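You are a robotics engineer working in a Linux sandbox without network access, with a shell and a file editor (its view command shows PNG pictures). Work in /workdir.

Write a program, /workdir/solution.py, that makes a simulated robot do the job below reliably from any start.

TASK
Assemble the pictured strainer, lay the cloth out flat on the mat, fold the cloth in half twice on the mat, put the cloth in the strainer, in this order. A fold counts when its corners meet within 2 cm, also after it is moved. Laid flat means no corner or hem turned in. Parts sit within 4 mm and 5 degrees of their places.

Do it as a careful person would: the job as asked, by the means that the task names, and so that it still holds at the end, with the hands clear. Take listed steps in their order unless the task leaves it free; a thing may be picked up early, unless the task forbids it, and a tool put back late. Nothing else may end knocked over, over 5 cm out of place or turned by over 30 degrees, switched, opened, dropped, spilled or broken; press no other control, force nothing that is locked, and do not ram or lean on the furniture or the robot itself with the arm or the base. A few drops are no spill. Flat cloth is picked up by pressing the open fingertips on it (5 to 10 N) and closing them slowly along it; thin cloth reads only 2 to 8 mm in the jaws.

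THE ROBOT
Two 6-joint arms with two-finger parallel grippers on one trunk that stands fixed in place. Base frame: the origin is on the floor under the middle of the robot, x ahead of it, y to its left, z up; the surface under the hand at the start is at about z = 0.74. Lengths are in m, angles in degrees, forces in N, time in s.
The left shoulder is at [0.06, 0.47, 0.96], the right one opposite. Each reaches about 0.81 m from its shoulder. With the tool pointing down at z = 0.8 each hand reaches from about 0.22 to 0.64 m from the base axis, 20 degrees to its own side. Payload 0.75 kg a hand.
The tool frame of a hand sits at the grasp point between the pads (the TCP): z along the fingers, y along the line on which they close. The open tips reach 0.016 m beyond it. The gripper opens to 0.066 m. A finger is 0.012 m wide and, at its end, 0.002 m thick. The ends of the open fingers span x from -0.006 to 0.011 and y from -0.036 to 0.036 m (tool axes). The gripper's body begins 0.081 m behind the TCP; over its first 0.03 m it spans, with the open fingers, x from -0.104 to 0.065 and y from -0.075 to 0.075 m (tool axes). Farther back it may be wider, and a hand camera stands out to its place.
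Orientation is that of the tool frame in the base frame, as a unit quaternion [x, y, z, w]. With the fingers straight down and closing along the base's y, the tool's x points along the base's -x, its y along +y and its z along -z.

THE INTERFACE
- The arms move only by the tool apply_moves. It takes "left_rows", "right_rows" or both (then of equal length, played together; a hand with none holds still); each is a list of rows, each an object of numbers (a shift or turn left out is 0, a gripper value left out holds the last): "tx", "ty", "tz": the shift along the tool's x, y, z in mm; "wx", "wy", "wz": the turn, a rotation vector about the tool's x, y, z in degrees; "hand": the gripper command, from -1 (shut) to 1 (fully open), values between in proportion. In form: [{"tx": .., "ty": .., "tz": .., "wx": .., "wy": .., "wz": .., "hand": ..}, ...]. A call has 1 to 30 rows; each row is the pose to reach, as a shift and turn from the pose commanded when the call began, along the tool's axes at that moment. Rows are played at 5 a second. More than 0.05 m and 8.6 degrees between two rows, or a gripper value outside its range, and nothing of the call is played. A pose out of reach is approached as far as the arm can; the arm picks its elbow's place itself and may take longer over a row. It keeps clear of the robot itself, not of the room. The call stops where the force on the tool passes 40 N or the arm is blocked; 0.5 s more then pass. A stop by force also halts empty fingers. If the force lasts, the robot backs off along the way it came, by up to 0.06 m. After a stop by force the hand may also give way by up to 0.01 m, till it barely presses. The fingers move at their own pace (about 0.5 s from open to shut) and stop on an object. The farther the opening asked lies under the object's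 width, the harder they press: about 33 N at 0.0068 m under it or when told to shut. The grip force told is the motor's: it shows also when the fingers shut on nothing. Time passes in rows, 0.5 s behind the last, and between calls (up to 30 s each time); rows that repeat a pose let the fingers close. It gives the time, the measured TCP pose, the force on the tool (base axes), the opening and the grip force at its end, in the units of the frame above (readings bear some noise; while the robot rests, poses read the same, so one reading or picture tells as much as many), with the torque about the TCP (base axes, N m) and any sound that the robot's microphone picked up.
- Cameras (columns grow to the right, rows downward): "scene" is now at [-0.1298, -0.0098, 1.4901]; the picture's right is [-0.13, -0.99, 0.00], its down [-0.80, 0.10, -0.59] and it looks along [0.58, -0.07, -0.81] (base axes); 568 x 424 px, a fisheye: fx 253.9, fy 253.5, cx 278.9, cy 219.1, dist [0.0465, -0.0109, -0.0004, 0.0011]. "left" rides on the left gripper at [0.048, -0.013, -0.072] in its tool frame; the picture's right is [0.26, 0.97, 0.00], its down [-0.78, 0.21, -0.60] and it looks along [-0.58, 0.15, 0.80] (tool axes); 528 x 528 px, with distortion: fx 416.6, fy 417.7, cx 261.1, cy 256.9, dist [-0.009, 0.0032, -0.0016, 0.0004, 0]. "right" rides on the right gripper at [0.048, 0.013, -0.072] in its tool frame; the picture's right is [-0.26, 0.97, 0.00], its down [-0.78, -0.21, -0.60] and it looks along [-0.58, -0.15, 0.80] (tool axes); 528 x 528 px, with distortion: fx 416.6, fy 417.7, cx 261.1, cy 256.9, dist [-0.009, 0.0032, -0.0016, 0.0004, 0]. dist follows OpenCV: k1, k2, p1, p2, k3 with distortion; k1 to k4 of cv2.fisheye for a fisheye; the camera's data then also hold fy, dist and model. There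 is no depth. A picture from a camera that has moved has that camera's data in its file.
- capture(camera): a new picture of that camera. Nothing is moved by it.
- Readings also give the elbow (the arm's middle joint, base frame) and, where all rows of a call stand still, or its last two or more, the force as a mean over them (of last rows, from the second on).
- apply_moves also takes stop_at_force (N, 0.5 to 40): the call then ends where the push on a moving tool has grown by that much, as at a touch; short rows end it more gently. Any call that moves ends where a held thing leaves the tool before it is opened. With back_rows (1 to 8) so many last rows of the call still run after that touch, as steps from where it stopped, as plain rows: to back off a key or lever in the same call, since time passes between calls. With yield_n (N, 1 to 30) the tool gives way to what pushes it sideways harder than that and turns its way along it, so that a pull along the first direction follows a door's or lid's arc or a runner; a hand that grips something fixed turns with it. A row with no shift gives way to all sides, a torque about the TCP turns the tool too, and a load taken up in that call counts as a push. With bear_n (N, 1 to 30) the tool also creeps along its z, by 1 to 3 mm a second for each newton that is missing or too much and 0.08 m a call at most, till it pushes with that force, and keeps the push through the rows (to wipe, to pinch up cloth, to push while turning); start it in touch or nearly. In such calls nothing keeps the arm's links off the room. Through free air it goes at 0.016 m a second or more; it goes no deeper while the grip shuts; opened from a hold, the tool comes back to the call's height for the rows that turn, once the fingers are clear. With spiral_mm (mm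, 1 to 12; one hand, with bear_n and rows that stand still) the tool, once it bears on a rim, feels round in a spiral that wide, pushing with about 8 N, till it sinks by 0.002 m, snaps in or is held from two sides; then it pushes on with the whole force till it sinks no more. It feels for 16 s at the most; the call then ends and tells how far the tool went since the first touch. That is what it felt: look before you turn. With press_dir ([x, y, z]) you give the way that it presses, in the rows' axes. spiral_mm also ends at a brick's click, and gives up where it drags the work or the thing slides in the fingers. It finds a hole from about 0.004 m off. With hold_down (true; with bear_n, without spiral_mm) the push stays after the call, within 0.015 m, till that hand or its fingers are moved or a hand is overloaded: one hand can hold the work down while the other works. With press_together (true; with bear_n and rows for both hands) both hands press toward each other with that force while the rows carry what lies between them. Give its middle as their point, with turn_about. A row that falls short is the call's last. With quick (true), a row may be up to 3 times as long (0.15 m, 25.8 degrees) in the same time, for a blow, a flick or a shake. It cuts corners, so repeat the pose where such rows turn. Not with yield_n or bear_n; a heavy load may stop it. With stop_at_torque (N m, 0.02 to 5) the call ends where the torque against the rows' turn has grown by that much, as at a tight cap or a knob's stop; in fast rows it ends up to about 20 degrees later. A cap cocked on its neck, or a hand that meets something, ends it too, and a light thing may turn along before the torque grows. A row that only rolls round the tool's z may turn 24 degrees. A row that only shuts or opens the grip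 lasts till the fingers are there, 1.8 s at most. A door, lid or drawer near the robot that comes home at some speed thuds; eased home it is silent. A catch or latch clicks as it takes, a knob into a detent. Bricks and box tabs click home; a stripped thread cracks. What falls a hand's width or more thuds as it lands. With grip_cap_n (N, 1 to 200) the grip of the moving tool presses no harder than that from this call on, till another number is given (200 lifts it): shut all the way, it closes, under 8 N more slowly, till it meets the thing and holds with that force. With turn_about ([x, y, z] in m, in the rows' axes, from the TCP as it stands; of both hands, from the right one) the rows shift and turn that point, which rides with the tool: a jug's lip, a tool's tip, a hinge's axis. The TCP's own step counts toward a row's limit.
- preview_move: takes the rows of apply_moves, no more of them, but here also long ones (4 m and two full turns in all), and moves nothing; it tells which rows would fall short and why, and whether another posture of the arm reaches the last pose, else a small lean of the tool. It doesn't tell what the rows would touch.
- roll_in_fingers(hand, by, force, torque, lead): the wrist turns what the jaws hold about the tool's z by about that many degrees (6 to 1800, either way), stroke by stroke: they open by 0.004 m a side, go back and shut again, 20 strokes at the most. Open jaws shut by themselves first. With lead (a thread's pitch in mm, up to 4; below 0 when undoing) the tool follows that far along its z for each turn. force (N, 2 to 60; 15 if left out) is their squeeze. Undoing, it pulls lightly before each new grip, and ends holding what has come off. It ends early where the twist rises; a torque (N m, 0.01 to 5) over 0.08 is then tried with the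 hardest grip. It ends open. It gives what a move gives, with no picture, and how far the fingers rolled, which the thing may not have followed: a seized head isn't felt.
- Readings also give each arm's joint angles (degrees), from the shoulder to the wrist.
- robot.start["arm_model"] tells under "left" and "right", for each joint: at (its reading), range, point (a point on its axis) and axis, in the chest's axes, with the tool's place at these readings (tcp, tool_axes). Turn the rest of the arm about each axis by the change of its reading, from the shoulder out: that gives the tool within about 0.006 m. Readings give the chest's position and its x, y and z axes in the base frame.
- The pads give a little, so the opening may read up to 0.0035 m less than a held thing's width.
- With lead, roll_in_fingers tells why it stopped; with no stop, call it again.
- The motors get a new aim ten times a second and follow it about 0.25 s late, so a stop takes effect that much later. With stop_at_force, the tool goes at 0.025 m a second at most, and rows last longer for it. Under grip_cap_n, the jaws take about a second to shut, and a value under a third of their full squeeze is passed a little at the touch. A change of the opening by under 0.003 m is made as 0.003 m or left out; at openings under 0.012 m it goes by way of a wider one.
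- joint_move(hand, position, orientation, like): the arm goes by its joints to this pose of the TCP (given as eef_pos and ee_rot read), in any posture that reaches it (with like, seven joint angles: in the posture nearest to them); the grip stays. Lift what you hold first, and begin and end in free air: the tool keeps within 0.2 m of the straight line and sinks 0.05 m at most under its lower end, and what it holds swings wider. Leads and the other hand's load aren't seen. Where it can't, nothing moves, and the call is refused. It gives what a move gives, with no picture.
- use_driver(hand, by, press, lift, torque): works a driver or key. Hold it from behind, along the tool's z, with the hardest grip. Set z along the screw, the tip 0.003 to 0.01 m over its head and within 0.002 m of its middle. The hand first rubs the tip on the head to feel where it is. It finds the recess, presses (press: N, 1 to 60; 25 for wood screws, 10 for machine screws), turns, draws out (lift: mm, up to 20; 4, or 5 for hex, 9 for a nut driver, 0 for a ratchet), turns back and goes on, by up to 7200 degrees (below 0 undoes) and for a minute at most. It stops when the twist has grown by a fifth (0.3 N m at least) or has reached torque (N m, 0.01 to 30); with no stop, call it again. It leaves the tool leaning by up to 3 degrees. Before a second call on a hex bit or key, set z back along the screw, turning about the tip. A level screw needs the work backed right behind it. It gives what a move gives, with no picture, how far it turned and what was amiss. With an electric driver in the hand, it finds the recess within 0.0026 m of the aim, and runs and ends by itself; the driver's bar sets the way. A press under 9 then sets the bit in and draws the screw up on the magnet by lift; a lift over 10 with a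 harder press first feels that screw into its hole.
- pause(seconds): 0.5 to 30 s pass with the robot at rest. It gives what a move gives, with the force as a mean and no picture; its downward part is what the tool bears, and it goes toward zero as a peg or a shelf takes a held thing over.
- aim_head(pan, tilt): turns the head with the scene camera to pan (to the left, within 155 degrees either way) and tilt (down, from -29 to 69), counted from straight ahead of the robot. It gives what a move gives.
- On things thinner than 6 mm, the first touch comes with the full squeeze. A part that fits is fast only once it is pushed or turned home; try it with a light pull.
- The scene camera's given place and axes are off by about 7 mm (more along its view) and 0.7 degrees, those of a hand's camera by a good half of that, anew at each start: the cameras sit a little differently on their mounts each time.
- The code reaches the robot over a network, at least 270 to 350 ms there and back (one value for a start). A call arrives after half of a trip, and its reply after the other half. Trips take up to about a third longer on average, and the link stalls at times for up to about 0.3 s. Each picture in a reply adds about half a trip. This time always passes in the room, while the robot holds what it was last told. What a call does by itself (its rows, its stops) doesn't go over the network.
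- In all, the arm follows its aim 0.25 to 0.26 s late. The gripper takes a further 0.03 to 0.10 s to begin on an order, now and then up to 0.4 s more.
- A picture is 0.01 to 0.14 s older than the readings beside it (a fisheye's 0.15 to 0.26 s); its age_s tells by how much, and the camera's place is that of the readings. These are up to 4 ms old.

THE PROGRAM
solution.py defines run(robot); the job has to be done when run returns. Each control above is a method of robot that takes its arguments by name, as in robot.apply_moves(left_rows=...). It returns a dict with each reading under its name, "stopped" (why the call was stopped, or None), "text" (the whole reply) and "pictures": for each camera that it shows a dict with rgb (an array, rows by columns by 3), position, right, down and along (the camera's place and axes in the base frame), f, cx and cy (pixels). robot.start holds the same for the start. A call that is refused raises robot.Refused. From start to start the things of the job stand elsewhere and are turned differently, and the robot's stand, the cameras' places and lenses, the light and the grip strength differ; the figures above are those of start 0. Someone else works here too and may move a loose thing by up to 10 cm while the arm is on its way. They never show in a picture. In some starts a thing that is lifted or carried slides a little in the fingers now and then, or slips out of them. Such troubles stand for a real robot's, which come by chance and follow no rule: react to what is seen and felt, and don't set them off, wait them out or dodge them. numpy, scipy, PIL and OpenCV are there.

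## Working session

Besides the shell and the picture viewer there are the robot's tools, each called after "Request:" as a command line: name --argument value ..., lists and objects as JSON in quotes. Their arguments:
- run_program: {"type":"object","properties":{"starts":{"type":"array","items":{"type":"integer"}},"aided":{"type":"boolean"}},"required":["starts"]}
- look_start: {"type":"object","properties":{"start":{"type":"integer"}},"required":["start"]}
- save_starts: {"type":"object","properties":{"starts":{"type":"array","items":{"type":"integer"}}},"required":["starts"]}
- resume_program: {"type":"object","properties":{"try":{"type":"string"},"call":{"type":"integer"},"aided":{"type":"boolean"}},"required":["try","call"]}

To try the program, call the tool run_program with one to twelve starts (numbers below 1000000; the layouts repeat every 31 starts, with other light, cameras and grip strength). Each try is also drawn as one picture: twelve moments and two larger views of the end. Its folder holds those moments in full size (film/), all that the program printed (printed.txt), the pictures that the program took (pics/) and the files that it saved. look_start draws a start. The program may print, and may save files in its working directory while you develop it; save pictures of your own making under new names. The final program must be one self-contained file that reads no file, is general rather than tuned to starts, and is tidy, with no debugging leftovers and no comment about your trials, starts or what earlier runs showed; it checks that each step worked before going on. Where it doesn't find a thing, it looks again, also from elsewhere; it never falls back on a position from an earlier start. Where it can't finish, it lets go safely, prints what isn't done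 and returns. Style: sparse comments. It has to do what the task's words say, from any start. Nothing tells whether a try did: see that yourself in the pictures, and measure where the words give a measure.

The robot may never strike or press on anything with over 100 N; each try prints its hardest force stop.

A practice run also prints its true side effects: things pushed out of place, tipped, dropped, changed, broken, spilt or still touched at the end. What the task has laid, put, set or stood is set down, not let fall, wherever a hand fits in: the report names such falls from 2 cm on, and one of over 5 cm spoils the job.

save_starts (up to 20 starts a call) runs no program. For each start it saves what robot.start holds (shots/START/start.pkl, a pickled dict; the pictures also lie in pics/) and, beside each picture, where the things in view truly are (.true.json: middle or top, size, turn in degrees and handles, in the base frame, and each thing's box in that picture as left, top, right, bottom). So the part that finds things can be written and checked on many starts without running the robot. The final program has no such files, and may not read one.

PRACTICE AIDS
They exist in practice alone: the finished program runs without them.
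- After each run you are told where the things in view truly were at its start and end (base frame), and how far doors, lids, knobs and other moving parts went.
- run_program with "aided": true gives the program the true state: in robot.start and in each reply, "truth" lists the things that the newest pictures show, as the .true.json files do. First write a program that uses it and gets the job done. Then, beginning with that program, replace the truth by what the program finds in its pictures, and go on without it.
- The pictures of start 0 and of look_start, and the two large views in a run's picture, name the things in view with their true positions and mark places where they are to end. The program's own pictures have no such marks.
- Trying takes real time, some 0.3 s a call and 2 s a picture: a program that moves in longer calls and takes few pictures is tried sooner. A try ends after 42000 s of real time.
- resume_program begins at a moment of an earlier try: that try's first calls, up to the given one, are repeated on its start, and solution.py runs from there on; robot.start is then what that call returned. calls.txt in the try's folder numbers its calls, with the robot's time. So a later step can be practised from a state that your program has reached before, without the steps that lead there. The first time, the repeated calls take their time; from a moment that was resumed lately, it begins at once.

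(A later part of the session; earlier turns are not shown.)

```bash
cd /workdir && cat src/15_shapes.py src/40_parts.py; cat exp/e2.py; cat sumr.py; cat sp.py; cat sv.py
```

```text
# ---------------------------------------------------------------- fitting shapes to pictures

class Shape:
    """A rigid thing made of boxes (low corner, high corner; mm), with points along their edges."""

    def __init__(self, boxes, feature, keep=None, spacing=6):
        self.boxes = np.array(boxes, float) / 1000
        self.feature = feature
        points, tangents = [], []
        for box in self.boxes:
            for axis, ends in itertools.product(range(3), itertools.product((0, 1), repeat=2)):
                length = box[1, axis] - box[0, axis]
                count = int(length * 1000 / (spacing if length > 0.04 else 3))
                edge = np.tile(box[np.insert(ends, axis, 0), range(3)], (count, 1))
                edge[:, axis] += (np.arange(count) + 0.5) * length / max(count, 1)
                points.append(edge)
                tangents.append(np.tile(np.eye(3)[axis], (count, 1)))
        points, tangents = np.concatenate(points), np.concatenate(tangents)
        kept = np.ones(len(points), bool) if keep is None else keep(points * 1000)
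        self.points, self.tangents = points[kept], tangents[kept]

    def depth(self, T, eye, targets):
        """How far along the rays from the eye to the targets the thing is met (1 is at the target)."""
        origin = apply(inverse(T), eye)
        rays = apply(inverse(T), targets) - origin
        t = (self.boxes - origin)[None] / np.where(np.abs(rays) < 1e-9, 1e-9, rays)[:, None, None]
        enter, leave = t.min(2).max(2), t.max(2).min(2)
        return np.where((enter < leave) & (leave > 0), enter, np.inf).min(1)

    def outline(self, view, T, others=()):
        """The edge points on the visible silhouette: their indices, pixels and outward pixel normals."""
        P = apply(T, self.points)
        side = unit(np.cross(self.tangents @ T[:3, :3].T, P - view.eye)) * 0.0005
        a, b = (np.isfinite(self.depth(T, view.eye, P + s * side)) for s in (1, -1))
        on = a != b
        P, side, tangents = P[on], (side * np.where(a, -1, 1)[:, None])[on], self.tangents[on] @ T[:3, :3].T
        beyond = P + side * norm(P - view.eye)[:, None] / view.f[0] * 5000
        free = ~np.isfinite(self.depth(T, view.eye, beyond))
        for shape, S in others:
            free &= shape.depth(S, view.eye, beyond) > (99 if shape.feature is self.feature else 1)
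            free &= shape.depth(S, view.eye, P - side) > 1
        pixels = view.project(P)
        normals = unit(view.project(P + 0.001 * tangents) - pixels)[:, ::-1] * [1, -1]
        normals *= np.sign(((view.project(P + side) - pixels) * normals).sum(1))[:, None]
        free &= view.sample(~view.hidden, pixels) > 0.99
        return np.flatnonzero(on)[free], pixels[free], normals[free]

    def edges(self, view, T, reach, others=(), innermost=False):
        """Where the outline is seen, up to reach (m) away: points, pixels, normals, and which sought and found run along y."""
        chosen, pixels, normals = self.outline(view, T, others)
        points, lengthwise = self.points[chosen], self.tangents[chosen, 1] > 0
        half = 1.5 if view.fisheye else 2.5
        reach = max(1.5, reach * view.f[0] / norm(T[:3, 3] - view.eye))
        k = int(2 * half)
        steps = np.arange(-int(2 * reach) - k, int(2 * reach) + k + 1) / 2
        line = pixels[:, None] + normals[:, None] * steps[None, :, None]
        value = view.sample(self.feature(view), line)
        bad = view.sample(view.hidden | view.dark, line, 1) > 0.5
        if innermost:
            value = np.minimum.accumulate(np.where(bad, 1, value), 1)
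        drop = np.where(bad[:, :-2 * k] | bad[:, 2 * k:], 0, value[:, :-2 * k] - value[:, 2 * k:])
        drop += 0.3 * (value[:, k - 1:-k - 1] - value[:, k + 1:len(steps) - k + 1]) * (drop > 0)
        best = np.argmax(drop * (1 - 0.4 * (steps[k:-k] / reach) ** 2), 1)
        index = np.arange(len(points))
        window = line[index[:, None], best[:, None] + np.arange(2 * k + 1)]
        colour = np.stack([view.sample(view.rgb[..., c], window) for c in range(3)], -1)
        contrast = colour[:, 0] - colour[:, -1]
        share = ((colour - colour[:, -1:]) * contrast[:, None]).sum(2) / ((contrast ** 2).sum(1)[:, None] + 1)
        found = window[:, 0] + normals * (np.clip(share, 0, 1).sum(1) / 2 - 0.25)[:, None]
        good = drop[index, best] > 0.45
        clear = ~bad[:, len(steps) // 2 - k] & ~bad[:, len(steps) // 2 + k]
        return points[good], found[good], normals[good], lengthwise[clear | good], lengthwise[good]

    def distance(self, T, points):
        own = apply(inverse(T), points)[:, None]
        return norm(np.maximum(np.maximum(self.boxes[:, 0] - own, own - self.boxes[:, 1]), 0)).min()


def fit(shapes, views, T, spread, reaches=(0.012, 0.006, 0.003, 0.002), others=()):
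    """The pose near T that matches the views, and the share of the outline that agrees with it both ways."""
    spread, x = np.asarray(spread, float), np.zeros(6)
    pairs = list(itertools.product(shapes, views))

    def residuals(x):
        S = nudged(T, x * spread)
        return np.concatenate([misfit(view, S, edges) for (_, view), edges in zip(pairs, seen)]) / 1.5

    for reach in reaches:
        seen = [shape.edges(view, nudged(T, x * spread), reach, others) for shape, view in pairs]
        x = least_squares(residuals, x, max(0.5, reach * 250), 3)
    sought, found = (np.concatenate([edges[k] for edges in seen]) for k in (3, 4))
    found = found[np.abs(residuals(x)) < 1]
    agree = min((found == way).sum() / max(6, (sought == way).sum()) for way in (False, True))
    dbg_fit(pairs, nudged(T, x * spread), seen, agree)  # DBG
    return nudged(T, x * spread), agree


def search(plan, image, bands, angles):
    """Best score and angle in each cell for a pattern of bands (weight, from and to |x|, from and to |y|; mm)."""
    size = int(np.hypot(max(b[2] for b in bands), max(b[4] for b in bands)) / 1000 / plan.step) + 1
    grid = np.stack(np.mgrid[-size:size + 1, -size:size + 1], -1) * plan.step * 1000
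    scores = []
    for angle in angles:
        x, y = np.abs(grid @ spin(angle)[:2, :2]).transpose(2, 0, 1)
        masks = [(x >= x0) & (x <= x1) & (y >= y0) & (y <= y1) for _, x0, x1, y0, y1 in bands]
        kernel = sum(band[0] * mask / mask.sum() for band, mask in zip(bands, masks))
        scores.append(cv2.filter2D(np.float32(image), -1, np.float32(kernel), borderType=cv2.BORDER_CONSTANT))
    return np.max(scores, 0), np.asarray(angles)[np.argmax(scores, 0)]


def best_pose(plan, score, angle, z=TABLE):
    cell = np.unravel_index(np.argmax(score), score.shape)
    return pose(at(plan.place(cell), z), spin(angle[cell])), score[cell]


def hull(plan, views, feature, alike=()):
    """The least of a feature over the views that see each cell with none of the like things in their line of sight."""
    least = np.full(plan.shape, np.inf)
    for view in views:
        value, seen = plan.map(view, feature(view))
        for shape, T in alike:
            check = seen & (value > 0.1)
            seen[check] = np.isinf(shape.depth(T, view.eye, plan.points[check]))
        least[seen] = np.minimum(least, value)[seen]
    return np.where(np.isfinite(least), least, 0)


def misfit(view, T, edges):
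    points, pixels, normals = edges[:3]
    return ((view.project(apply(T, points)) - pixels) * normals).sum(1)


def ramp(value, low, high):
    return np.clip((value - low) / (high - low), 0, 1)


def woodiness(view):
    return ramp(view.red, -0.05, 0.12) * ramp(view.blue, -0.12, -0.25)


def blueness(view):
    return ramp(view.blue - 0.5 * view.red, -0.2, 0.02)


# ---------------------------------------------------------------- the parts of the strainer

def mirrored(*boxes):
    """The boxes and their mirror images in y."""
    return list(boxes) + [[(a[0], -b[1], a[2]), (b[0], -a[1], b[2])] for a, b in boxes]


def frame(outer, inner, low, high):
    return mirrored([(-outer, inner, low), (outer, outer, high)]) + [
        [(inner, -outer, low), (outer, outer, high)], [(-outer, -outer, low), (-inner, outer, high)]]


def off_notches(p):
    return (np.abs(p[:, :2]).min(1) < 100) & ((np.abs(p[:, 0]) > 100) | (np.abs(wrap(p[:, 0], 75)) > 13))


def lit_blue(view):
    return blueness(view) + view.light


def lit_wood(view):
    return 0.5 * woodiness(view) + view.light


# Each part's origin is in the middle of its underside. Rails and notches run along y.
DISH = Shape(frame(120, 113, 0, 50), blueness)
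DISH_RIM = Shape([[(-120, -120, 47.5), (120, 120, 48)], [(-118, -118, 48), (118, 118, 50)]], lit_blue, off_notches)
RAIL = Shape([[(-8, -136, 8), (8, 136, 24)]] + mirrored([(-8, 122, 0), (8, 136, 8)], [(-8, 110, 24), (8, 136, 34)]), woodiness)
SIEVE = Shape(frame(108, 101, 0, 36), woodiness, lambda p: (np.abs(p[:, :2]).max(1) > 107) & ((p[:, 2] > 1) | off_notches(p)))
SIEVE_RIM = Shape(frame(108, 101, 35.5, 36), lit_wood, lambda p: (p[:, 2] > 35.9) & (np.abs(p[:, :2]).max(1) < 102))
RAIL_SEATS = [pose([x, 0, 0.034]) for x in (-0.075, 0, 0.075)]
SIEVE_SEAT = pose([0, 0, 0.051])
MESH_HEIGHT = 0.011
ASKEW = np.r_[0.01, 0.01, 0.01, np.radians([8, 8, 4])]


def dish_in(views, centre, half_x, half_y):
    plan = Plan(at(centre, TABLE + 0.04), half_x, half_y, 0.004)
    image = cv2.morphologyEx(hull(plan, views, blueness), cv2.MORPH_CLOSE, disc(5))
    bands = [(1, 0, 116, 0, 116), (-0.4, 128, 148, 0, 116), (-0.4, 0, 116, 128, 148)]
    return best_pose(plan, *search(plan, image, bands, range(-42, 45, 3)))


def find_dish(rig, rails):
    """The dish's pose, and a picture from above it. The rails are those seated on it."""
    for tilt in (45, 52):
        rig.take(rig.robot.aim_head(pan=0, tilt=tilt))
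        T, score = dish_in([rig.look()], [0.48, -0.2], 0.26, 0.5)
        if score > 0.3:
            views = rig.look_at(rig.right, at(T[:3, 3], 0.79), 0, -18, 0.37, -0.2)
            guesses = [shifted(T, [dx, 0, 0]) for dx in ((0, -0.03, 0.03, -0.06, 0.06) if rails else (0,))]
            T, agree = max((fit([DISH_RIM], views, S, ON_TABLE, (0.02, 0.01, 0.004, 0.002), [(RAIL, S @ seat) for seat in rails])
                            for S in guesses), key=lambda found: found[1])
            dbg('dish', score, agree, T[:3, 3], heading(T[:, 0]), truth('stoneware dish'))  # DBG
            if agree > 0.4:
                return T, views
            rig.park(rig.right)
    raise Failed('the dish was not found')


def rail_guesses(views, plan, alike, allowed, least):
    """Poses at which a long wooden bar shows at the plan's height, with their scores, the likeliest first."""
    image = hull(plan, views, woodiness, alike)
    dbg_image(f'rails{plan.z:.3f}', np.uint8(image * 255))  # DBG
    bands = [(1, 0, 5, 0, 132), (-0.5, 14, 20, 0, 132), (-0.2, 0, 6, 142, 156)]
    score, angle = search(plan, image, bands, np.arange(-90, 90, 1.5))
    score[~allowed | (plan.points[..., 0] < 0.25)] = 0
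    while score.max() > least:
        T, value = best_pose(plan, score, angle, plan.z - 0.018)
        score[np.all(np.abs(apply(inverse(T), plan.points)[..., :2]) < [0.014, 0.2], -1)] = 0
        yield T, value


def square_distance(T, points):
    return np.abs(apply(inverse(T), points)[..., :2]).max(-1)


def rails_on_table(views, dish, mat, count, others):
    plan = Plan([0.58, dish[1, 3], TABLE + 0.018], 0.42, 0.42, 0.002)
    rails = []
    guesses = rail_guesses(views, plan, [(MAT, mat)], square_distance(dish, plan.points) > 0.125, 0.45)
    for T, score in itertools.islice(guesses, count + 3):
        T, agree = fit([RAIL], views, T, ON_TABLE, (0.008, 0.004, 0.002), others + [(RAIL, S) for S in rails])
        dbg('rail', score, agree, T[:3, 3], heading(T[:, 0]))  # DBG
        if agree > 0.3 and square_distance(dish, apply(T, RAIL.points)).min() > 0.112:
            rails.append(T)
        if len(rails) == count:
            break
    return rails


def rail_on_dish(views, dish, mat, others):
    """A rail that has fallen on the dish, or None."""
    best = 0.85, None
    for height in (0.046, 0.058, 0.034, 0.022):
        plan = Plan(dish[:3, 3] + UP * (height + 0.018), 0.3, 0.3, 0.002)
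        guesses = rail_guesses(views, plan, [(MAT, mat)] + others[1:], square_distance(dish, plan.points) < 0.19, 0.25)
        for T, score in itertools.islice(guesses, 2):
            T, agree = fit([RAIL], views, T, ASKEW, (0.016, 0.012, 0.008, 0.004, 0.002), others)
            dbg('fallen', height, score, agree, T[:3, 3], heading(T[:, 0]), T[:3, 2])  # DBG
            best = max(best, (score + agree, T), key=lambda found: found[0])
    return best[1]


def find_sieve(views, centre, z, half=0.3):
    """The sieve's pose, up to a quarter turn, where it stands at height z."""
    plan = Plan(at(centre, z + 0.036), half, half, 0.002)
    light, wood, seen = plan.map(views[0], views[0].light, woodiness(views[0]))
    ridge = ramp(light - cv2.morphologyEx(light, cv2.MORPH_ERODE, disc(4)), 0.1, 0.5) * wood * seen
    bands = [(0.5, 101, 108, 0, 104), (0.5, 0, 104, 101, 108), (-0.5, 0, 85, 0, 85)]
    T, score = best_pose(plan, *search(plan, ridge, bands, np.arange(-45, 45, 1.5)), z)
    T, agree = fit([SIEVE_RIM], views, T, ON_TABLE, (0.006, 0.003, 0.002))
    dbg_image('sieve', np.uint8(ridge * 255))  # DBG
    dbg('sieve', score, agree, T[:3, 3], heading(T[:, 0]), truth('strainer'))  # DBG
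    return T if score > 0.3 and agree > 0.5 else None


def notch_contrast(views, sieve):
    """How much darker or less wooden the notches' places are than the wall beside them, on the walls at +y and -y."""
    values = [0.0]
    for view, side in itertools.product(views, (1, -1)):
        if side * apply(inverse(sieve), view.eye)[1] < 0.16:
            continue
        for x in (-75, 0, 75):
            spots = [[[x + dx + fine, 108 * side, z] for fine in (-3, 0, 3) for z in (2.5, 4, 5.5)] for dx in (0, -17, 17)]
            pixels = view.project(apply(sieve, np.array(spots) / 1000))
            if view.sample(~view.hidden, pixels).min() > 0.99:
                notch, before, after = view.sample(view.light + 2 * view.red, pixels).mean(1)
                values.append(min(before, after) - notch)
    return np.median(values[1:] or values)


def run(robot):
    rig = Rig(robot)
    mat = calibrate(rig)
    try:
        assemble(rig, mat)
    except Failed as e:
        dbg('FAILED', e, traceback.format_exc()); print('FAILED', e)
    rig.look()
"""sumr.py RUN [starts]: one line per cloth step"""
import sys,glob,re
run=sys.argv[1]
ds=[f'runs/{run}_start{s}' for s in sys.argv[2:]] or sorted(glob.glob(f'runs/{run}_start*'),key=lambda d:int(d.split('start')[1]))
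for d in ds:
    L=open(d+'/dbg.txt').read().split('\n'); line=''
    print('==',d)
    for l in L:
        m=re.match(r'\[(\d+) (\d+)s p(\d+)\] (.*)',l)
        if not m: continue
        n,t,p,x=m.groups(); w=x.split()
        if w[0]=='STATE':
            if line: print(line)
            line=f"{n}/p{p} open {w[2]}"
        elif w[0]=='CORNER': line+=f" C{w[1][0]} off{w[-2]}"
        elif w[0]=='HEM': line+=f" H{w[1]}R{w[2]}"
        elif w[0]=='hem': line+=' (%s %s %s)'%(w[1][:4],w[2][:3],re.search(r'\[(\d+, \d+)\]',x)[1])
        elif w[0]=='pinched': line+=' P'+'/'.join(str(round(float(v)*1000,1)) for v in re.findall(r"', ([\d.e-]+),",x))
        elif w[0]=='kite': line+=f" kite{w[2]}"
        elif w[0]=='tip': line+=' tip'+re.search(r'off (\d+) ([\d.]{3,4})',x)[0][3:]
        elif w[0]=='stretched': line+=f' str{w[1][:5]}>{w[2][:5]}'
        elif w[0]=='STEP': line+=' '+w[2][0]
        elif w[0]=='STOPPED': line+=' STOP:'+('arm' if 'other arm' in x else 'slip' if 'left the tool' in x else x[8:60])
        elif w[0] in('TROUBLE','NO'): line+=' !'+x[8:40]
        elif w[0] in('FLAT','FOLD1','FOLD2','STOWED','MOVED'): print(line); line=f'{n}/p{p} '+x[:110]
    print(line)
"""sp.py cols scale half RUN:p,p ... : plan views of the sights that end with these pictures, true corners marked with their height"""
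import sv,sys,cv2,numpy as np
from mont import mont
m=sv.m; ims=[]; half=float(sys.argv[3])
for spec in sys.argv[4:]:
    run,idx=spec.split(':'); mat,get,S=sv.load(run)
    for p in map(int,idx.split(',')):
        i,vs,centre,c=[s for s in S if s[0]<=p][-1]
        views=[get(j) for j in vs]
        plan=m.Plan(m.at((c.max(0)+c.min(0))/2,m.MAT_TOP),half,half,0.0007); im=np.ascontiguousarray(sv.mosaic(views,plan)[::-1,::-1])
        for k,q in enumerate(c):
            u=tuple(plan.shape[0]-1-int(x) for x in np.round(plan.cell(q))[::-1])
            cv2.circle(im,u,3,(255,0,0),-1); cv2.putText(im,str(int(1000*(q[2]-m.MAT_TOP))),tuple(np.add(u,4)),0,0.7,(255,0,0),2)
        cv2.putText(im,f'{run[4:].replace("start","s")} p{i}',(4,20),0,0.7,(0,0,255),2); ims.append(im)
mont(ims,'/workdir/v/a.png',int(sys.argv[1]),float(sys.argv[2]))
"""Offline access to the Sights of a run: sights(run) -> list of (pic index, views, centre, true corners)"""
import replay,pickle,numpy as np,cv2,sys,os
from pv import pics
m=replay.module()
def load(run):
    start,calls,notes=pickle.load(open(f'/workdir/runs/{run}/log.pkl','rb'))
    P=pics(run); metas=[(c,p) for call in calls if not isinstance(call[2],str) for c,p in call[2]['pictures'].items()]
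    N={k['index']:k for t,n,k in notes if t=='view'}
    def raw(i):
        p=dict(metas[i-1][1]); p['rgb']=cv2.imread(P[i-1])[...,::-1].copy(); return p
    cache=f'/workdir/runs/{run}/cal.pkl'
    for t,n,k in notes:
        if t=='cal': pickle.dump((k['mat'],k['cams'],k['true_mat']),open(cache,'wb'))
    if not os.path.exists(cache):
        dbg=m.dbg; m.dbg=lambda *a:None; m.DBG['pics']=0
        rec=m.Recorder(replay.Fake('/workdir/runs/'+run)); rig=m.Rig(rec); mat=m.calibrate(rig); m.dbg=dbg
        pickle.dump((mat,{a.name:(a.balance,a.fingers) for a in rig.arms}|{'scene':(rig.scene_balance,None)},np.array(m.truth('mat')[0]['top']) if m.truth('mat') else None),open(cache,'wb'))
    mat,cams,true_mat=pickle.load(open(cache,'rb'))
    def get(i):
        v=m.View(raw(i),*cams[metas[i-1][0]]); v.T=N[i]['T']; v.index=i; v.name=metas[i-1][0]; return v
    out=[]
    for t,n,k in notes:
        if t=='sight':
            c=m.apply(mat,np.array(k['cloth'][0]['own_corners'])-true_mat) if k['cloth'] else None
            out.append((k['views'][-1] if k['views'] else 0,k['views'],k['centre'],c))
    return mat,get,out
def mosaic(views,plan):
    best=np.zeros(plan.shape); im=np.zeros(plan.shape+(3,),np.float32)
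    for v in views:
        rgb,dark,seen=plan.map(v,v.rgb,v.dark); q=seen*(dark<0.5)*(v.eye[2]-plan.z)/m.norm(plan.points-v.eye)**2
        if not best.any(): q=q*10
        im[q>best]=rgb[q>best]; best=np.maximum(best,q)
    return np.ascontiguousarray(np.uint8(np.clip(im,0,255))[...,::-1])
def draw(views,centre,c,label,half=0.22,extra=None):
    plan=m.Plan(m.at(centre,m.MAT_TOP),half,half,0.001); im=mosaic(views,plan)
    pt=lambda p:tuple(int(x) for x in np.round(plan.cell(p))[::-1])
    if extra: extra(im,pt)
    im=np.ascontiguousarray(im[::-1,::-1]); pt2=lambda p:tuple(plan.shape[0]-1-x for x in pt(p))
    if c is not None:
        for k,p in enumerate(c): cv2.circle(im,pt2(p),3,(255,0,0),-1); cv2.putText(im,str(k),tuple(np.add(pt2(p),4)),0,0.5,(255,0,0),2)
    cv2.putText(im,label,(4,20),0,0.7,(0,0,255),2); return im
if __name__=='__main__':
    from mont import mont
    ims=[]
    for spec in sys.argv[3:]:
        run,idx=spec.split(':'); mat,get,S=load(run)
        for k in (range(len(S)) if idx=='*' else map(int,idx.split(','))):
            if k<len(S):
                i,vs,centre,c=S[k]; ims.append(draw([get(j) for j in vs],centre if c is None else (c.max(0)+c.min(0))/2,c,f'{run[4:].replace("start","s")} #{k} p{i}'))
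    mont(ims,'/workdir/v/a.png',int(sys.argv[1]),float(sys.argv[2]))
```

```bash
cd /workdir && python3 sumr.py 019 | cut -c1-190 | head -120; ls runs | sed 's/_start.*//' | sort | uniq -c | tr '\n' ' '
```

```text
== runs/019_start0
305/p70 open 0.27 Cl off6 P1.8 kite0.42 tip 1 0.35 P2.1 str0.295>0.332 T
331/p73 open 0.45 Cl off23 P6.8 kite0.3 tip 54 0.23 P2.1 str0.218>0.251 T
358/p76 open 0.62 H1R1 (7.38 3.3 26, 1) (7.44 5.7 52, 124) P2.3/2.6 T
375/p78 open 0.78 H2R2 (8.64 5.5 12, 1) (11.3 3.3 36, 0) P2.1/2.3 T
392/p80 open 0.88 H3R0 (5.57 8.1 4, 8) (8.89 8.4 27, 8) (8.89 inf 8, 27) (9.09 6.4 4, 7) (9.09 inf 7, 4) P2.1/2.3 T
411/p84 open 0.73 H0R2 (6.93 6.0 14, 30) P1.8/2.1 T
428/p86 open 0.85 Cl off1 P1.8 kite0.38 tip 18 0.29 P2.1 str0.241>0.284 T
456/p89 open 0.5 Cl off9 P8.3 kite0.44 tip 41 0.20 F
477/p94 open 0.46 H1R0 (11.7 4.9 1, 3) P8.3/1.8 T
493/p96 open 0.76 H2R1 (8.83 9.3 11, 17) (8.83 inf 17, 11) P2.1/2.6 T
511/p98 open 0.85 H3R2 (9.28 7.6 15, 8) (10.0 6.6 9, 8) (10.0 inf 8, 9) (11.2 7.1 37, 9) P1.8/1.8 T
530/p102 open 0.89 H0R1 (6.88 5.8 5, 10) (7.80 inf 3, 10) (7.80 inf 10, 3) P3.1/2.1 T
547/p104 open 0.96
547/p104 FLAT open 0.96 top 0.767 [[302, 147, 4], [292, -110, 10], [556, -139, 8], [563, 114, 23]] sides [257 266 254 2 P2.3/1.8
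568/p109 FOLD1 open 0.51 gaps [([15, 28, -2], 8), ([-3, 34, -23], 1)] most 286 [[442, 119, 1], [451, -139, 8], [436, -1 P8.8/2.3
589/p114 FOLD2 open 0.25 gaps [([11, 16, 10], 11), ([-7, -4, 30], 37)] most 44 [[448, 115, 11], [449, 84, 7], [437, 99, P6.2
607/p118 MOVED open 0.22 gaps [([5, 19, -19], 1), ([-7, -9, 0], 1)] most 40 [[446, 69, 1], [443, 39, 1], [436, 30, 1],  P3.1
624/p122 MOVED open 0.22 gaps [([-9, 35, 0], 1), ([1, 11, 28], 29)] most 42 [[436, 89, 1], [445, 54, 1], [434, 47, 1],  P2.9
643/p126 STOWED open 0.41 gaps [] most 306 [[308, -425, 85], [346, -402, 86], [538, -222, 78], [458, -280, 59]]
== runs/019_start1
 STOP:slip
512/p95 open 0.31 Cl off2 P2.6 kite0.42 tip 3 0.30 P6.3 str0.255>0.294 T
539/p98 open 0.48 Cl off2 P1.5 kite0.49 tip 29 0.30 P2.2 str0.267>0.305 T
565/p101 open 0.61 H2R2 (7.30 6.3 0, 6) (8.64 8.9 42, 127) P2.2/2.2 T
582/p103 open 0.86 H3R0 (4.05 inf 4, 0) (6.25 inf 4, 22) (6.25 inf 22, 4) (10.5 7.5 22, 3) P4.1/0.0 P2.2 T
604/p105 open 0.66 Cl off1 P2.2 kite0.28 tip 46 0.21 F
622/p108 open 0.29 Cl off60 P3.0 kite0.27 tip 22 0.21 F
639/p111 open 0.28 Cl off53 P2.2 kite0.41 tip 55 0.25 F
660/p116 open 0.42 H0R2 (12.5 inf 96, 64) !no hem of the cloth is in reach F
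668/p120 open 0.42 Cl off23 P2.2 kite0.38 tip 5 0.27 P2.2 str0.229>0.264 T
695/p123 open 0.42 Cl off2 P1.9 kite0.56 tip 42 0.32 P2.2 str0.306>0.344 T
723/p126 open 0.46 Cl off1 P2.2 kite0.29 tip 5 0.23 F
744/p131 open 0.32
== runs/019_start2
200/p49 open 0.27 Cl off2 P1.1 P1.1 kite0.46 tip 1 0.35 P2.2 str0.296>0.341 T
232/p52 open 0.44 Cl off5 P1.8 kite0.4 tip 21 0.29 F
254/p57 open 0.41 H3R0 (12.9 inf 10, 86) !no hem of the cloth is in reach F
258/p59 open 0.41 Cl off86 P2.2 kite0.42 tip 0 0.24 F
275/p62 open 0.44 H0R2 (11.7 inf 88, 0) !no hem of the cloth is in reach F
279/p64 open 0.44 Cl off93 P1.8 kite0.39 tip 2 0.25 P1.8 str0.208>0.254 T
306/p67 open 0.61 Cl off1 P2.2 kite0.4 tip 5 0.27 F
327/p72 open 0.41 H1R0 (9.65 7.0 6, 4) P1.8/1.8 T
343/p74 open 0.95 H2R1 (6.19 6.0 0, 16) (6.19 12. 16, 0) (6.83 3.3 3, 0) P2.2/2.2 T
360/p76 open 0.87 H3R2 (4.61 7.7 2, 5) (4.61 11. 5, 2) (5.34 7.4 10, 5) (8.37 3.9 15, 2) P2.2/1.8 STOP:left hand out of reach, approached as far as the arm F
381/p78 open 0.68 H0R1 (9.94 6.4 36, 6) P0.0/1.4 P1.8 T
405/p80 open 0.98
405/p80 FLAT open 0.98 top 0.76 [[283, -139, 7], [300, 118, 16], [568, 111, 1], [546, -144, 8]] sides [257 269 256 263 P2.2/2.2
425/p85 FOLD1 open 0.52 gaps [([-3, -13, 12], 21), ([-18, -12, 6], 7)] most 271 [[301, -148, 7], [303, 110, 21], [306, STOP:right hand out of reach, approached as far as the ar
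437/p87 FOLD2 open 0.52 gaps [([-6, -271, -2], 7), ([15, -246, -20], 1)] most 271 [[301, -148, 7], [303, 110, 21], [30
437/p87 open 0.52 H1R2 (3.31 5.2 131, 124) (5.88 3.3 2, 2) P2.5/2.2 T
454/p89 open 0.43 H2R0 (4.46 3.3 86, 90) (4.47 3.3 86, 90) (4.93 5.4 2, 8) P6.5/3.6 T
471/p91 open 0.45 Cl off98 P2.2 kite0.39 tip 1 0.27 F
491/p96 open 0.41 H3R1 (6.24 inf 56, 101) !no hem of the cloth is in reach F
495/p98 open 0.41 Cl off56 P2.9 kite0.37 tip 10 0.26 F
512/p101 open 0.38 Cl off8 P2.2 kite0.49 tip 37 0.27 F
535/p106 open 0.5 H0R0 (11.7 5.3 18, 102) P3.2/1.8 T
550/p108 open 0.53 H1R1 (12.2 3.3 1, 61) P1.4/7.6 T
567/p110 open 0.39 Cl off3 P2.2 kite0.37 tip 54 0.27 P6.8 str0.212>0.249 T
595/p113 open 0.76
== runs/019_start3
275/p60 open 0.29 Cl off104 P0.0 P2.7 kite0.35 tip 2 0.29 P2.4 str0.226>0.263 T
308/p63 open 0.67 H0R2 (4.46 3.8 0, 3) (4.51 3.8 1, 3) P2.2/2.2 T
324/p65 open 0.95 H1R0 (5.68 6.7 3, 3) (5.68 inf 3, 3) (6.51 3.6 3, 1) (7.05 6.8 3, 16) P3.0/3.6 T
341/p67 open 0.77 H2R1 (6.22 6.0 3, 14) P2.2/2.1 T
359/p69 open 0.86 H3R2 (5.02 4.0 25, 18) (6.26 7.8 10, 10) P4.1/2.3 T
374/p71 open 0.87 Cl off11 P1.9 kite0.41 tip 63 0.26 P0.0 P7.3 str0.195>0.229 T
410/p74 open 0.42 H0R1 (12.1 5.8 13, 39) P1.5/0.0 P1.9 T
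434/p76 open 0.68 H1R2 (8.08 3.5 13, 72) (9.11 6.4 1, 13) (9.11 11. 13, 1) P2.2/2.5 T
452/p78 open 0.69 H2R0 (7.10 3.6 15, 71) (8.41 6.8 1, 28) P4.0/2.4 T
467/p80 open 0.6 Cl off1 P2.5 kite0.39 tip 37 0.26 P2.1 str0.216>0.257 T
496/p83 open 0.46 Cl off11 P8.9 STOP:slip F
512/p85 open 0.27 Cl off44 P2.0 kite0.35 tip 1 0.27 P2.4 str0.212>0.249 T
539/p88 open 0.57 H3R1 (12.2 7.9 42, 47) P2.5/2.1 T
558/p92 open 0.28 Cl off22 P2.4 kite0.39 tip 2 0.26 P1.6 str0.198>0.236 T
== runs/019_start4
250/p58 open 0.28 Cl off4 P2.0 kite0.37 tip 1 0.32 P2.0 str0.256>0.296 T
279/p61 open 0.52 H1R0 (5.76 5.7 1, 3) P2.9/2.0 T
296/p63 open 0.94 H2R1 (4.43 6.6 8, 1) (5.58 6.2 1, 1) (5.58 12. 1, 1) (6.96 8.4 8, 4) (6.96 inf 4, 8) P2.7/2.1 T
313/p65 open 0.96 H3R2 (4.54 6.4 9, 3) (4.54 inf 3, 9) (6.11 6.6 9, 8) P4.1/1.3 P2.9 STOP:right hand out of reach, approached as far as the ar F
340/p67 open 0.7 H0R1 (11.5 3.4 2, 6) P2.2/1.8 T
357/p69 open 0.96
357/p69 FLAT open 0.96 top 0.763 [[289, -150, 7], [286, 114, 11], [550, 126, 9], [552, -126, 19]] sides [264 264 252 2 P2.0/2.4
377/p74 FOLD1 open 0.5 gaps [([11, -28, -24], 3), ([4, -6, -9], 14)] most 274 [[441, -155, 3], [436, 113, 14], [432, 1 P4.1/3.6
400/p81 FOLD2 open 0.27 gaps [([17, 34, 18], 19), ([5, 0, 10], 12)] most 42 [[448, -43, 2], [453, -43, 12], [450, -33, P2.9
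422/p87 MOVED open 0.24 gaps [([162, 126, -10], 15), ([-54, 32, -11], 34)] most 217 [[280, -152, 25], [268, -155, 34], P2.8
440/p91 MOVED open 0.26 gaps [([-122, -168, 16], 17), ([-8, -9, 27], 44)] most 208 [[373, -98, 17], [365, -108, 44], [
440/p91 open 0.26 Cl off44 P3.1 kite0.28 tip 6 0.26 F
461/p96 open 0.29 Cl off4 P2.4 kite0.37 tip 2 0.27 F
479/p99 open 0.38 Cl off7 P2.1 kite0.45 tip 16 0.28 P1.7 str0.256>0.301 T
506/p102 open 0.51 H1R2 (9.36 6.4 3, 27) (11.2 9.6 58, 90) P2.4/0.0 P2.0 T
531/p104 open 0.82 H2R0 (6.43 5.4 17, 3) (8.57 7.6 17, 2) (8.57 inf 2, 17) (8.72 3.2 2, 10) P2.0/2.1 T
549/p106 open 0.97 H3R1 (5.97 8.1 8, 12) (7.25 7.0 1, 12) (7.25 18. 12, 1) (9.28 6.8 8, 9) (9.28 inf 9, 8) P0.0/6.4 P2.9 T
577/p110 open 0.73 H0R0 (5.68 5.5 32, 18) (6.81 9.7 152, 234) STOP:slip P6.0/7.1 F
595/p114 open 0.77 Cl off4 P2.1 kite0.33 tip 25 0.24 P1.8 str0.202>0.242 T
623/p117 open 0.32
== runs/019_start5
549/p104 open 0.22 Cl off2 P6.7 kite0.38 tip 65 0.22 P1.6 str0.155>0.199 T
576/p107 open 0.33 Cl off1 P0.0 P0.0 F
594/p109 open 0.34 Cl off92 P1.9 kite0.37 tip 42 0.27 P1.9 str0.241>0.265 T
621/p112 open 0.44 Cl off5 P2.2 kite0.43 tip 6 0.34 P2.2 str0.287>0.330 T
648/p115 open 0.4 H2R1 (10.2 3.5 3, 15) P6.7/2.6 T
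666/p117 open 0.83 H3R2 (6.27 7.4 8, 15) P8.0/1.6 T
682/p119 open 0.86 H0R1 (4.93 5.6 4, 15) (6.82 4.5 4, 5) (6.82 11. 5, 4) P2.2/6.4 T
701/p121 open 0.97 Cl off2 P8.6 kite0.34 tip 2 0.25 P2.9 str0.190>0.216 T
729/p124 open 0.32 Cl off69 P9.0 kite0.38 tip 7 0.24 P2.2 str0.202>0.250 T
758/p127 open 0.5
== runs/019_start6
430/p87 open 0.23 Cl off1 P2.5 kite0.4 tip 26 0.29 P1.9 str0.237>0.274 T
456/p90 open 0.47 H3R2 (9.70 5.6 42, 1) (10.2 5.3 1, 15) P3.2/6.0 STOP:right hand out of reach, approached as far as the ar F
475/p92 open 0.37 Cl off7 P2.4 kite0.43 tip 2 0.27 P1.6 str0.207>0.255 T
504/p95 open 0.37 Cl off50 P3.1 kite0.26 tip 5 0.23 F
525/p100 open 0.27 Cl off68 P8.0 kite0.3 tip 12 0.21 F
542/p103 open 0.35 Cl off86 P2.5 kite0.35 tip 4 0.22 P5.3 str0.203>0.251 T
568/p106 open 0.54 Cl off2 P2.4 kite0.35 tip 23 0.25 P1.9 str0.216>0.252 T
596/p109 open 0.62 H0R1 (10.5 3.5 2, 12) P2.3/2.3 T
617/p113 open 0.88 H1R2 (4.16 6.2 16, 3) (4.16 inf 3, 16) (4.19 6.2 16, 4) (4.19 inf 4, 16) (4.30 6.2 16, 4) (4.30 inf 4, 16) P2.0/2.2 T
635/p115 open 0.97
635/p115 FLAT open 0.97 top 0.759 [[574, 138, 3], [309, 130, 1], [315, -141, 8], [583, -135, 2]] sides [265 271 268 273 P2.4/2.1
656/p120 FOLD1 open 0.49 gaps [([3, -5, -9], 4), ([-6, 2, -7], 1)] most 276 [[449, 110, 8], [443, 112, 1], [446, -164,  P5.1/5.0
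      1 002       1 003       4 004       3 005       2 006       4 007      12 008      12 009       1 010       1 011       1 012       1 013       1 014       1 015       1 016      12 017      12 018      12 019      12 020 
```

```bash
cd /workdir && python3 sumr.py 020 | cut -c1-170 | head -130
```

```text
== runs/020_start0
58/p22 open 0.27 Cl off5 P1.8 kite0.27 tip 2 0.09 tip 2 0.10 ! ! ! !the hands are in each other's wa F
82/p27 open 0.29 Cl off2 P1.8 kite0.28 tip 1 0.04 tip 1 0.06 STOP:arm F STOP:arm
102/p30 open 0.19 Cl off15 P2.6 kite0.2 tip 9 0.09 tip 9 0.03 STOP:arm F STOP:arm
127/p35 open 0.21 Cl off76 P2.1 kite0.18 STOP:arm F STOP:arm
148/p38 open 0.24 Cl off37 P0.0 P0.0 F
166/p40 open 0.24 Cl off26 P6.8 kite0.17 STOP:arm F STOP:arm
188/p43 open 0.25 Cl off19 P2.3 kite0.18 tip 10 0.03 tip 10 0.04 STOP:arm F STOP:arm
209/p46 open 0.22 Cl off0 P0.0 P2.1 kite0.29 tip 8 0.09 tip 8 0.02 ! ! ! !the hands are in each other's wa F
236/p49 open 0.34 Cl off131 P0.0 P0.0 F
255/p51 open 0.34 Cl off95 P3.4 kite0.17 STOP:arm F STOP:arm
276/p54 open 0.22 Cl off78 P7.8 kite0.16 tip 54 0.07 tip 54 0.08 STOP:arm F STOP:arm
297/p57 open 0.29 Cl off6 P2.6 kite0.18 tip 21 0.03 tip 21 0.03 STOP:arm F STOP:arm STOP:arm
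318/p60 open 0.23 Cl off55 P9.1 kite0.15 tip 54 0.08 tip 54 0.05 STOP:arm F STOP:arm
339/p63 open 0.18 Cl off7 P2.6 kite0.12 tip 39 0.04 tip 39 0.03 tip 2 0.03 tip 2 0.05 STOP:arm F STOP:arm
== runs/020_start1
 STOP:stopped in row 14 (left hand): the force on the tool
56/p20 open 0.31 Cl off3 P2.2 kite0.24 tip 43 0.05 tip 43 0.04 tip 6 0.02 tip 6 0.01 STOP:arm F STOP:arm STOP:arm
82/p26 open 0.23 Cl off14 P3.0 kite0.13 tip 40 0.02 tip 40 0.04 tip 48 0.04 tip 48 0.03 STOP:arm F STOP:arm STOP:arm
103/p29 open 0.19 Cl off4 P2.6 kite0.15 STOP:arm F STOP:arm STOP:arm
124/p32 open 0.2 Cl off10 P7.0 kite0.31 tip 35 0.07 tip 35 0.07 ! ! ! !the hands are in each other's wa F
146/p35 open 0.33 Cl off39 P2.2 kite0.23 STOP:arm F STOP:arm
167/p38 open 0.22 Cl off58 P2.6 kite0.18 STOP:arm F STOP:arm STOP:arm
187/p41 open 0.21 Cl off28 P2.2 kite0.21 STOP:arm F STOP:arm
209/p44 open 0.21 Cl off65 P2.6 kite0.16 tip 60 0.03 tip 60 0.04 STOP:arm F STOP:arm STOP:arm
231/p47 open 0.19 Cl off12 P2.2 kite0.19 tip 57 0.13 tip 57 0.06 tip 8 0.05 tip 8 0.05 STOP:arm F STOP:arm STOP:arm
253/p50 open 0.2 Cl off9 P7.8 kite0.15 STOP:arm F STOP:arm STOP:arm
274/p53 open 0.24 Cl off56 P2.2 kite0.2 tip 66 0.03 tip 66 0.06 STOP:arm F STOP:arm STOP:arm
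296/p56 open 0.2 Cl off27 P7.0 kite0.14 tip 37 0.01 tip 37 0.03 STOP:arm F STOP:arm
318/p59 open 0.17 Cl off62 P1.1 P0.0 F
337/p61 open 0.18 Cl off45 P2.2 kite0.18 tip 35 0.06 tip 35 0.06 tip 39 0.06 tip 39 0.12 STOP:arm F STOP:arm STOP:arm
== runs/020_start2
 STOP:stopped in row 11 (left hand): the force on the tool
59/p22 open 0.27 Cl off2 P1.1 P1.4 kite0.25 STOP:arm F STOP:arm
90/p28 open 0.23 Cl off33 P1.4 kite0.22 STOP:arm F STOP:arm
111/p31 open 0.21 Cl off38 P5.0 kite0.12 STOP:arm F STOP:arm
132/p34 open 0.2 Cl off1 P2.2 kite0.24 tip 31 0.03 tip 31 0.08 ! ! ! !the hands are in each other's wa F
155/p37 open 0.31 Cl off1 P2.2 kite0.26 tip 6 0.08 tip 6 0.10 P8.6 str0.202>0.194 STOP:left hand out of reach, approached as far as the arm F
191/p42 open 0.89 H1R4 (5.90 4.7 13, 4) (6.56 15. 7, 4) (6.56 8.6 4, 7) P1.8/2.2 T
208/p44 open 0.89 H0R5 (5.10 11. 1, 3) (5.16 11. 1, 3) (5.22 inf 20, 1) (5.22 inf 1, 20) P1.8/1.8 T
248/p48 open 0.96 H1R5 (5.18 11. 1, 8) (6.14 13. 8, 2) (6.14 9.3 2, 8) (6.54 inf 11, 1) (6.54 inf 1, 11) P2.9/3.2 T
296/p56 open 0.88
325/p60 FLAT open 0.98 top 0.759 [[233, 147, 6], [227, -121, 6], [496, -136, 1], [495, 123, 15]] sides [268 270 259 26 !the hands do not reach across th
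332/p64 FOLD1 open 0.98 gaps [] most 385 [[233, 147, 6], [227, -121, 6], [496, -136, 1], [496, 123, 15]]
332/p64 open 0.98
332/p64 FLAT open 0.98 top 0.759 [[233, 147, 6], [227, -121, 6], [496, -136, 1], [495, 123, 15]] sides [268 270 259 26 !the hands do not reach across th
338/p68 FOLD1 open 0.98 gaps [] most 385 [[233, 147, 6], [227, -121, 6], [496, -136, 1], [496, 123, 15]]
338/p68 open 0.98
338/p68 FLAT open 0.98 top 0.759 [[233, 147, 6], [227, -121, 6], [496, -136, 1], [495, 123, 15]] sides [268 270 259 26 P0.0/2.2 P0.0 P0.0
365/p72 FOLD1 open 0.97 gaps [([-263, 21, -1], 0), ([-262, 32, -10], 5)] most 383 [[233, 147, 5], [224, -120, 0], [487
365/p72 open 0.97
365/p72 FLAT open 0.97 top 0.759 [[233, 147, 5], [224, -120, 0], [487, -141, 1], [496, 115, 15]] sides [267 264 257 26 !the hands do not reach across th
371/p76 FOLD1 open 0.97 gaps [] most 383 [[233, 147, 5], [224, -120, 0], [487, -141, 1], [496, 115, 15]]
371/p76 open 0.97
371/p76 FLAT open 0.97 top 0.759 [[233, 147, 5], [224, -120, 0], [487, -141, 1], [496, 115, 15]] sides [267 264 257 26 P0.0/2.2 P0.0 P0.0
401/p80 FOLD1 open 0.95 gaps [([-254, 32, -22], -21), ([-259, 43, -10], 5)] most 382 [[234, 150, 5], [219, -117, -21],
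401/p80 open 0.95
== runs/020_start3
60/p22 open 0.29 Cl off1 P2.3 kite0.21 tip 2 0.06 tip 2 0.07 STOP:arm F STOP:arm
86/p28 open 0.26 Cl off72 P3.5 kite0.11 tip 17 0.04 tip 17 0.07 STOP:arm F STOP:arm STOP:arm
107/p31 open 0.38 Cl off50 P1.9 kite0.15 STOP:arm F STOP:arm
129/p34 open 0.22 Cl off81 P8.6 kite0.11 STOP:arm F STOP:arm
151/p37 open 0.26 Cl off51 P3.9 kite0.15 tip 41 0.02 tip 41 0.06 STOP:arm F STOP:arm
172/p40 open 0.2 Cl off50 P8.8 kite0.17 tip 22 0.07 tip 22 0.11 tip 77 0.11 tip 77 0.03 STOP:arm F STOP:arm STOP:arm
192/p43 open 0.17 Cl off22 P2.5 kite0.18 STOP:arm F STOP:arm STOP:arm
213/p46 open 0.19 Cl off82 P2.4 kite0.21 tip 36 0.07 tip 36 0.03 tip 39 0.04 tip 39 0.08 tip 3 0.03 tip 3 0.03 STOP:arm F STOP:arm
234/p49 open 0.2 Cl off5 P2.2 kite0.25 tip 45 0.04 tip 45 0.05 STOP:arm F STOP:arm
256/p52 open 0.2 Cl off76 P0.0 P0.4 F
274/p54 open 0.21 Cl off39 P2.7 kite0.12 STOP:arm F STOP:arm STOP:arm
294/p57 open 0.16 Cl off8 P4.3 kite0.09 STOP:arm F STOP:arm
315/p60 open 0.24 Cl off69 P3.2 kite0.2 tip 10 0.04 tip 10 0.06 tip 65 0.06 tip 65 0.01 STOP:arm F STOP:arm
336/p63 open 0.25 Cl off18 P2.6 kite0.24 tip 1 0.04 tip 1 0.04 STOP:arm F STOP:arm STOP:arm
== runs/020_start4
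72/p25 open 0.28 Cl off4 P2.2 kite0.26 tip 0 0.04 tip 0 0.08 ! ! ! !the hands are in each other's wa F
97/p30 open 0.29 Cl off1 P8.8 kite0.26 tip 6 0.02 tip 6 0.13 P2.5 str0.227>0.300 STOP:slip F
135/p35 open 0.22 Cl off27 P2.2 kite0.19 STOP:arm F STOP:arm STOP:arm
160/p40 open 0.24 Cl off4 P1.5 kite0.3 tip 25 0.13 tip 25 0.08 P3.2 str0.259>0.283 T
193/p45 open 0.41 H1R5 (8.63 11. 57, 45) STOP:right hand out of reach, approached as far as the ar F
209/p49 open 0.42 Cl off8 P1.3 P1.7 kite0.27 tip 17 0.03 tip 17 0.07 ! ! ! !the hands are in each other's wa F
241/p54 open 0.31 Cl off57 P3.1 kite0.21 tip 2 0.02 tip 2 0.05 STOP:arm F STOP:arm
263/p57 open 0.22 Cl off99 P2.8 kite0.12 STOP:arm F STOP:arm STOP:arm
283/p60 open 0.24 Cl off0 P2.1 kite0.21 tip 49 0.06 tip 49 0.06 tip 10 0.06 tip 10 0.03 STOP:arm F STOP:arm STOP:arm
304/p63 open 0.18 Cl off2 P1.8 kite0.25 tip 8 0.02 tip 8 0.01 STOP:arm F STOP:arm STOP:arm
326/p66 open 0.21 Cl off60 P2.2 kite0.16 tip 38 0.12 tip 38 0.04 tip 31 0.05 tip 31 0.03 STOP:arm F STOP:arm
347/p69 open 0.24 Cl off63 P0.0 P0.0 F
367/p71 open 0.23 Cl off13 P6.7 kite0.13 STOP:arm F STOP:arm
388/p74 open 0.27 Cl off13 P4.3 kite0.13 tip 27 0.03 tip 27 0.04 STOP:arm F STOP:arm
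== runs/020_start5
60/p22 open 0.22 Cl off3 P3.2 kite0.17 STOP:arm F STOP:arm
90/p30 open 0.19 Cl off75 P8.3 kite0.12 STOP:arm F STOP:arm
112/p33 open 0.24 Cl off3 P1.6 kite0.31 tip 6 0.04 tip 6 0.05 STOP:arm F STOP:arm
134/p36 open 0.2 Cl off54 P10.6 kite0.19 tip 40 0.04 tip 40 0.04 STOP:arm F STOP:arm
156/p39 open 0.19 Cl off56 P4.8 kite0.13 tip 2 0.03 tip 2 0.12 STOP:arm F STOP:arm STOP:arm
178/p42 open 0.28 Cl off61 P7.4 STOP:slip F
193/p44 open 0.28 Cl off6 P0.0 P1.9 kite0.2 tip 25 0.04 tip 25 0.04 STOP:arm F STOP:arm
219/p47 open 0.24 Cl off31 P0.0 P0.0 F
238/p49 open 0.25 Cl off60 P8.0 kite0.12 STOP:arm F STOP:arm STOP:arm
260/p52 open 0.2 Cl off16 P7.4 kite0.17 tip 52 0.06 tip 52 0.05 STOP:arm F STOP:arm
281/p55 open 0.24 Cl off5 P2.6 kite0.26 tip 2 0.08 tip 2 0.09 ! ! ! !the hands are in each other's wa F
302/p58 open 0.3 Cl off88 P3.2 kite0.16 tip 0 0.05 tip 0 0.06 STOP:arm F STOP:arm STOP:arm
323/p61 open 0.24 Cl off36 P3.8 kite0.15 tip 6 0.02 tip 6 0.05 STOP:arm F STOP:arm
344/p64 open 0.23 Cl off54 P3.2 kite0.15 tip 38 0.04 tip 38 0.13 tip 69 0.04 tip 69 0.04 STOP:arm F STOP:arm
== runs/020_start6
57/p22 open 0.23 Cl off2 P2.1 kite0.28 STOP:arm F STOP:arm
83/p28 open 0.22 Cl off55 P2.7 kite0.13 tip 18 0.06 tip 18 0.13 STOP:arm F STOP:arm
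105/p31 open 0.26 Cl off95 P2.3 kite0.2 tip 43 0.08 tip 43 0.08 ! ! ! !the hands are in each other's wa F
128/p34 open 0.23 Cl off41 P7.3 kite0.22 STOP:arm F STOP:arm
149/p37 open 0.23 Cl off63 P2.5 kite0.15 tip 40 0.03 tip 40 0.07 STOP:arm F STOP:arm STOP:arm
171/p40 open 0.27 Cl off67 P2.3 kite0.2 tip 2 0.06 tip 2 0.05 STOP:arm F STOP:arm
192/p43 open 0.19 Cl off47 P6.4 kite0.12 tip 0 0.04 tip 0 0.04 STOP:arm F STOP:arm
212/p46 open 0.18 Cl off66 P6.8 kite0.14 tip 20 0.04 tip 20 0.14 tip 49 0.05 tip 49 0.02 STOP:arm F STOP:arm
233/p49 open 0.24 Cl off56 P8.7 kite0.18 STOP:arm F STOP:arm
255/p52 open 0.19 Cl off43 P8.3 kite0.19 STOP:arm F STOP:arm
277/p55 open 0.24 Cl off83 P7.2 kite0.13 tip 61 0.02 tip 61 0.07 STOP:arm F STOP:arm
299/p58 open 0.22 Cl off68 P3.1 kite0.14 tip 19 0.03 tip 19 0.03 STOP:arm F STOP:arm
321/p61 open 0.23 Cl off22 P8.5 kite0.26 tip 2 0.11 tip 2 0.05 P2.3 str0.229>0.289 STOP:left hand out of reach, approached as far as the arm F
361/p66 open 0.45
== runs/020_start7
58/p22 open 0.25 Cl off3 P2.4 kite0.26 tip 1 0.04 tip 1 0.05 STOP:arm F STOP:arm
82/p27 open 0.23 Cl off30 P2.6 kite0.24 tip 2 0.06 tip 2 0.06 STOP:arm F STOP:arm
104/p30 open 0.24 Cl off85 P2.7 ! ! ! !the hands are in each other's wa F
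123/p32 open 0.18 Cl off17 P3.0 kite0.17 tip 47 0.11 tip 47 0.05 ! ! ! !the hands are in each other's wa F
145/p35 open 0.2 Cl off72 P8.0 kite0.16 tip 34 0.03 tip 34 0.02 STOP:arm F STOP:arm
166/p38 open 0.23 Cl off2 P2.8 kite0.24 STOP:arm F STOP:arm
187/p41 open 0.24 Cl off10 P3.3 kite0.22 STOP:arm F STOP:arm
209/p44 open 0.24 Cl off76 P3.0 kite0.14 STOP:arm F STOP:arm STOP:arm STOP:arm
235/p47 open 0.18 Cl off57 P6.3 kite0.16 STOP:arm F STOP:arm
256/p50 open 0.21 Cl off91 P6.4 kite0.12 tip 4 0.05 tip 4 0.04 tip 47 0.02 tip 47 0.03 STOP:arm F STOP:arm
277/p53 open 0.18 Cl off47
== runs/020_start9
```

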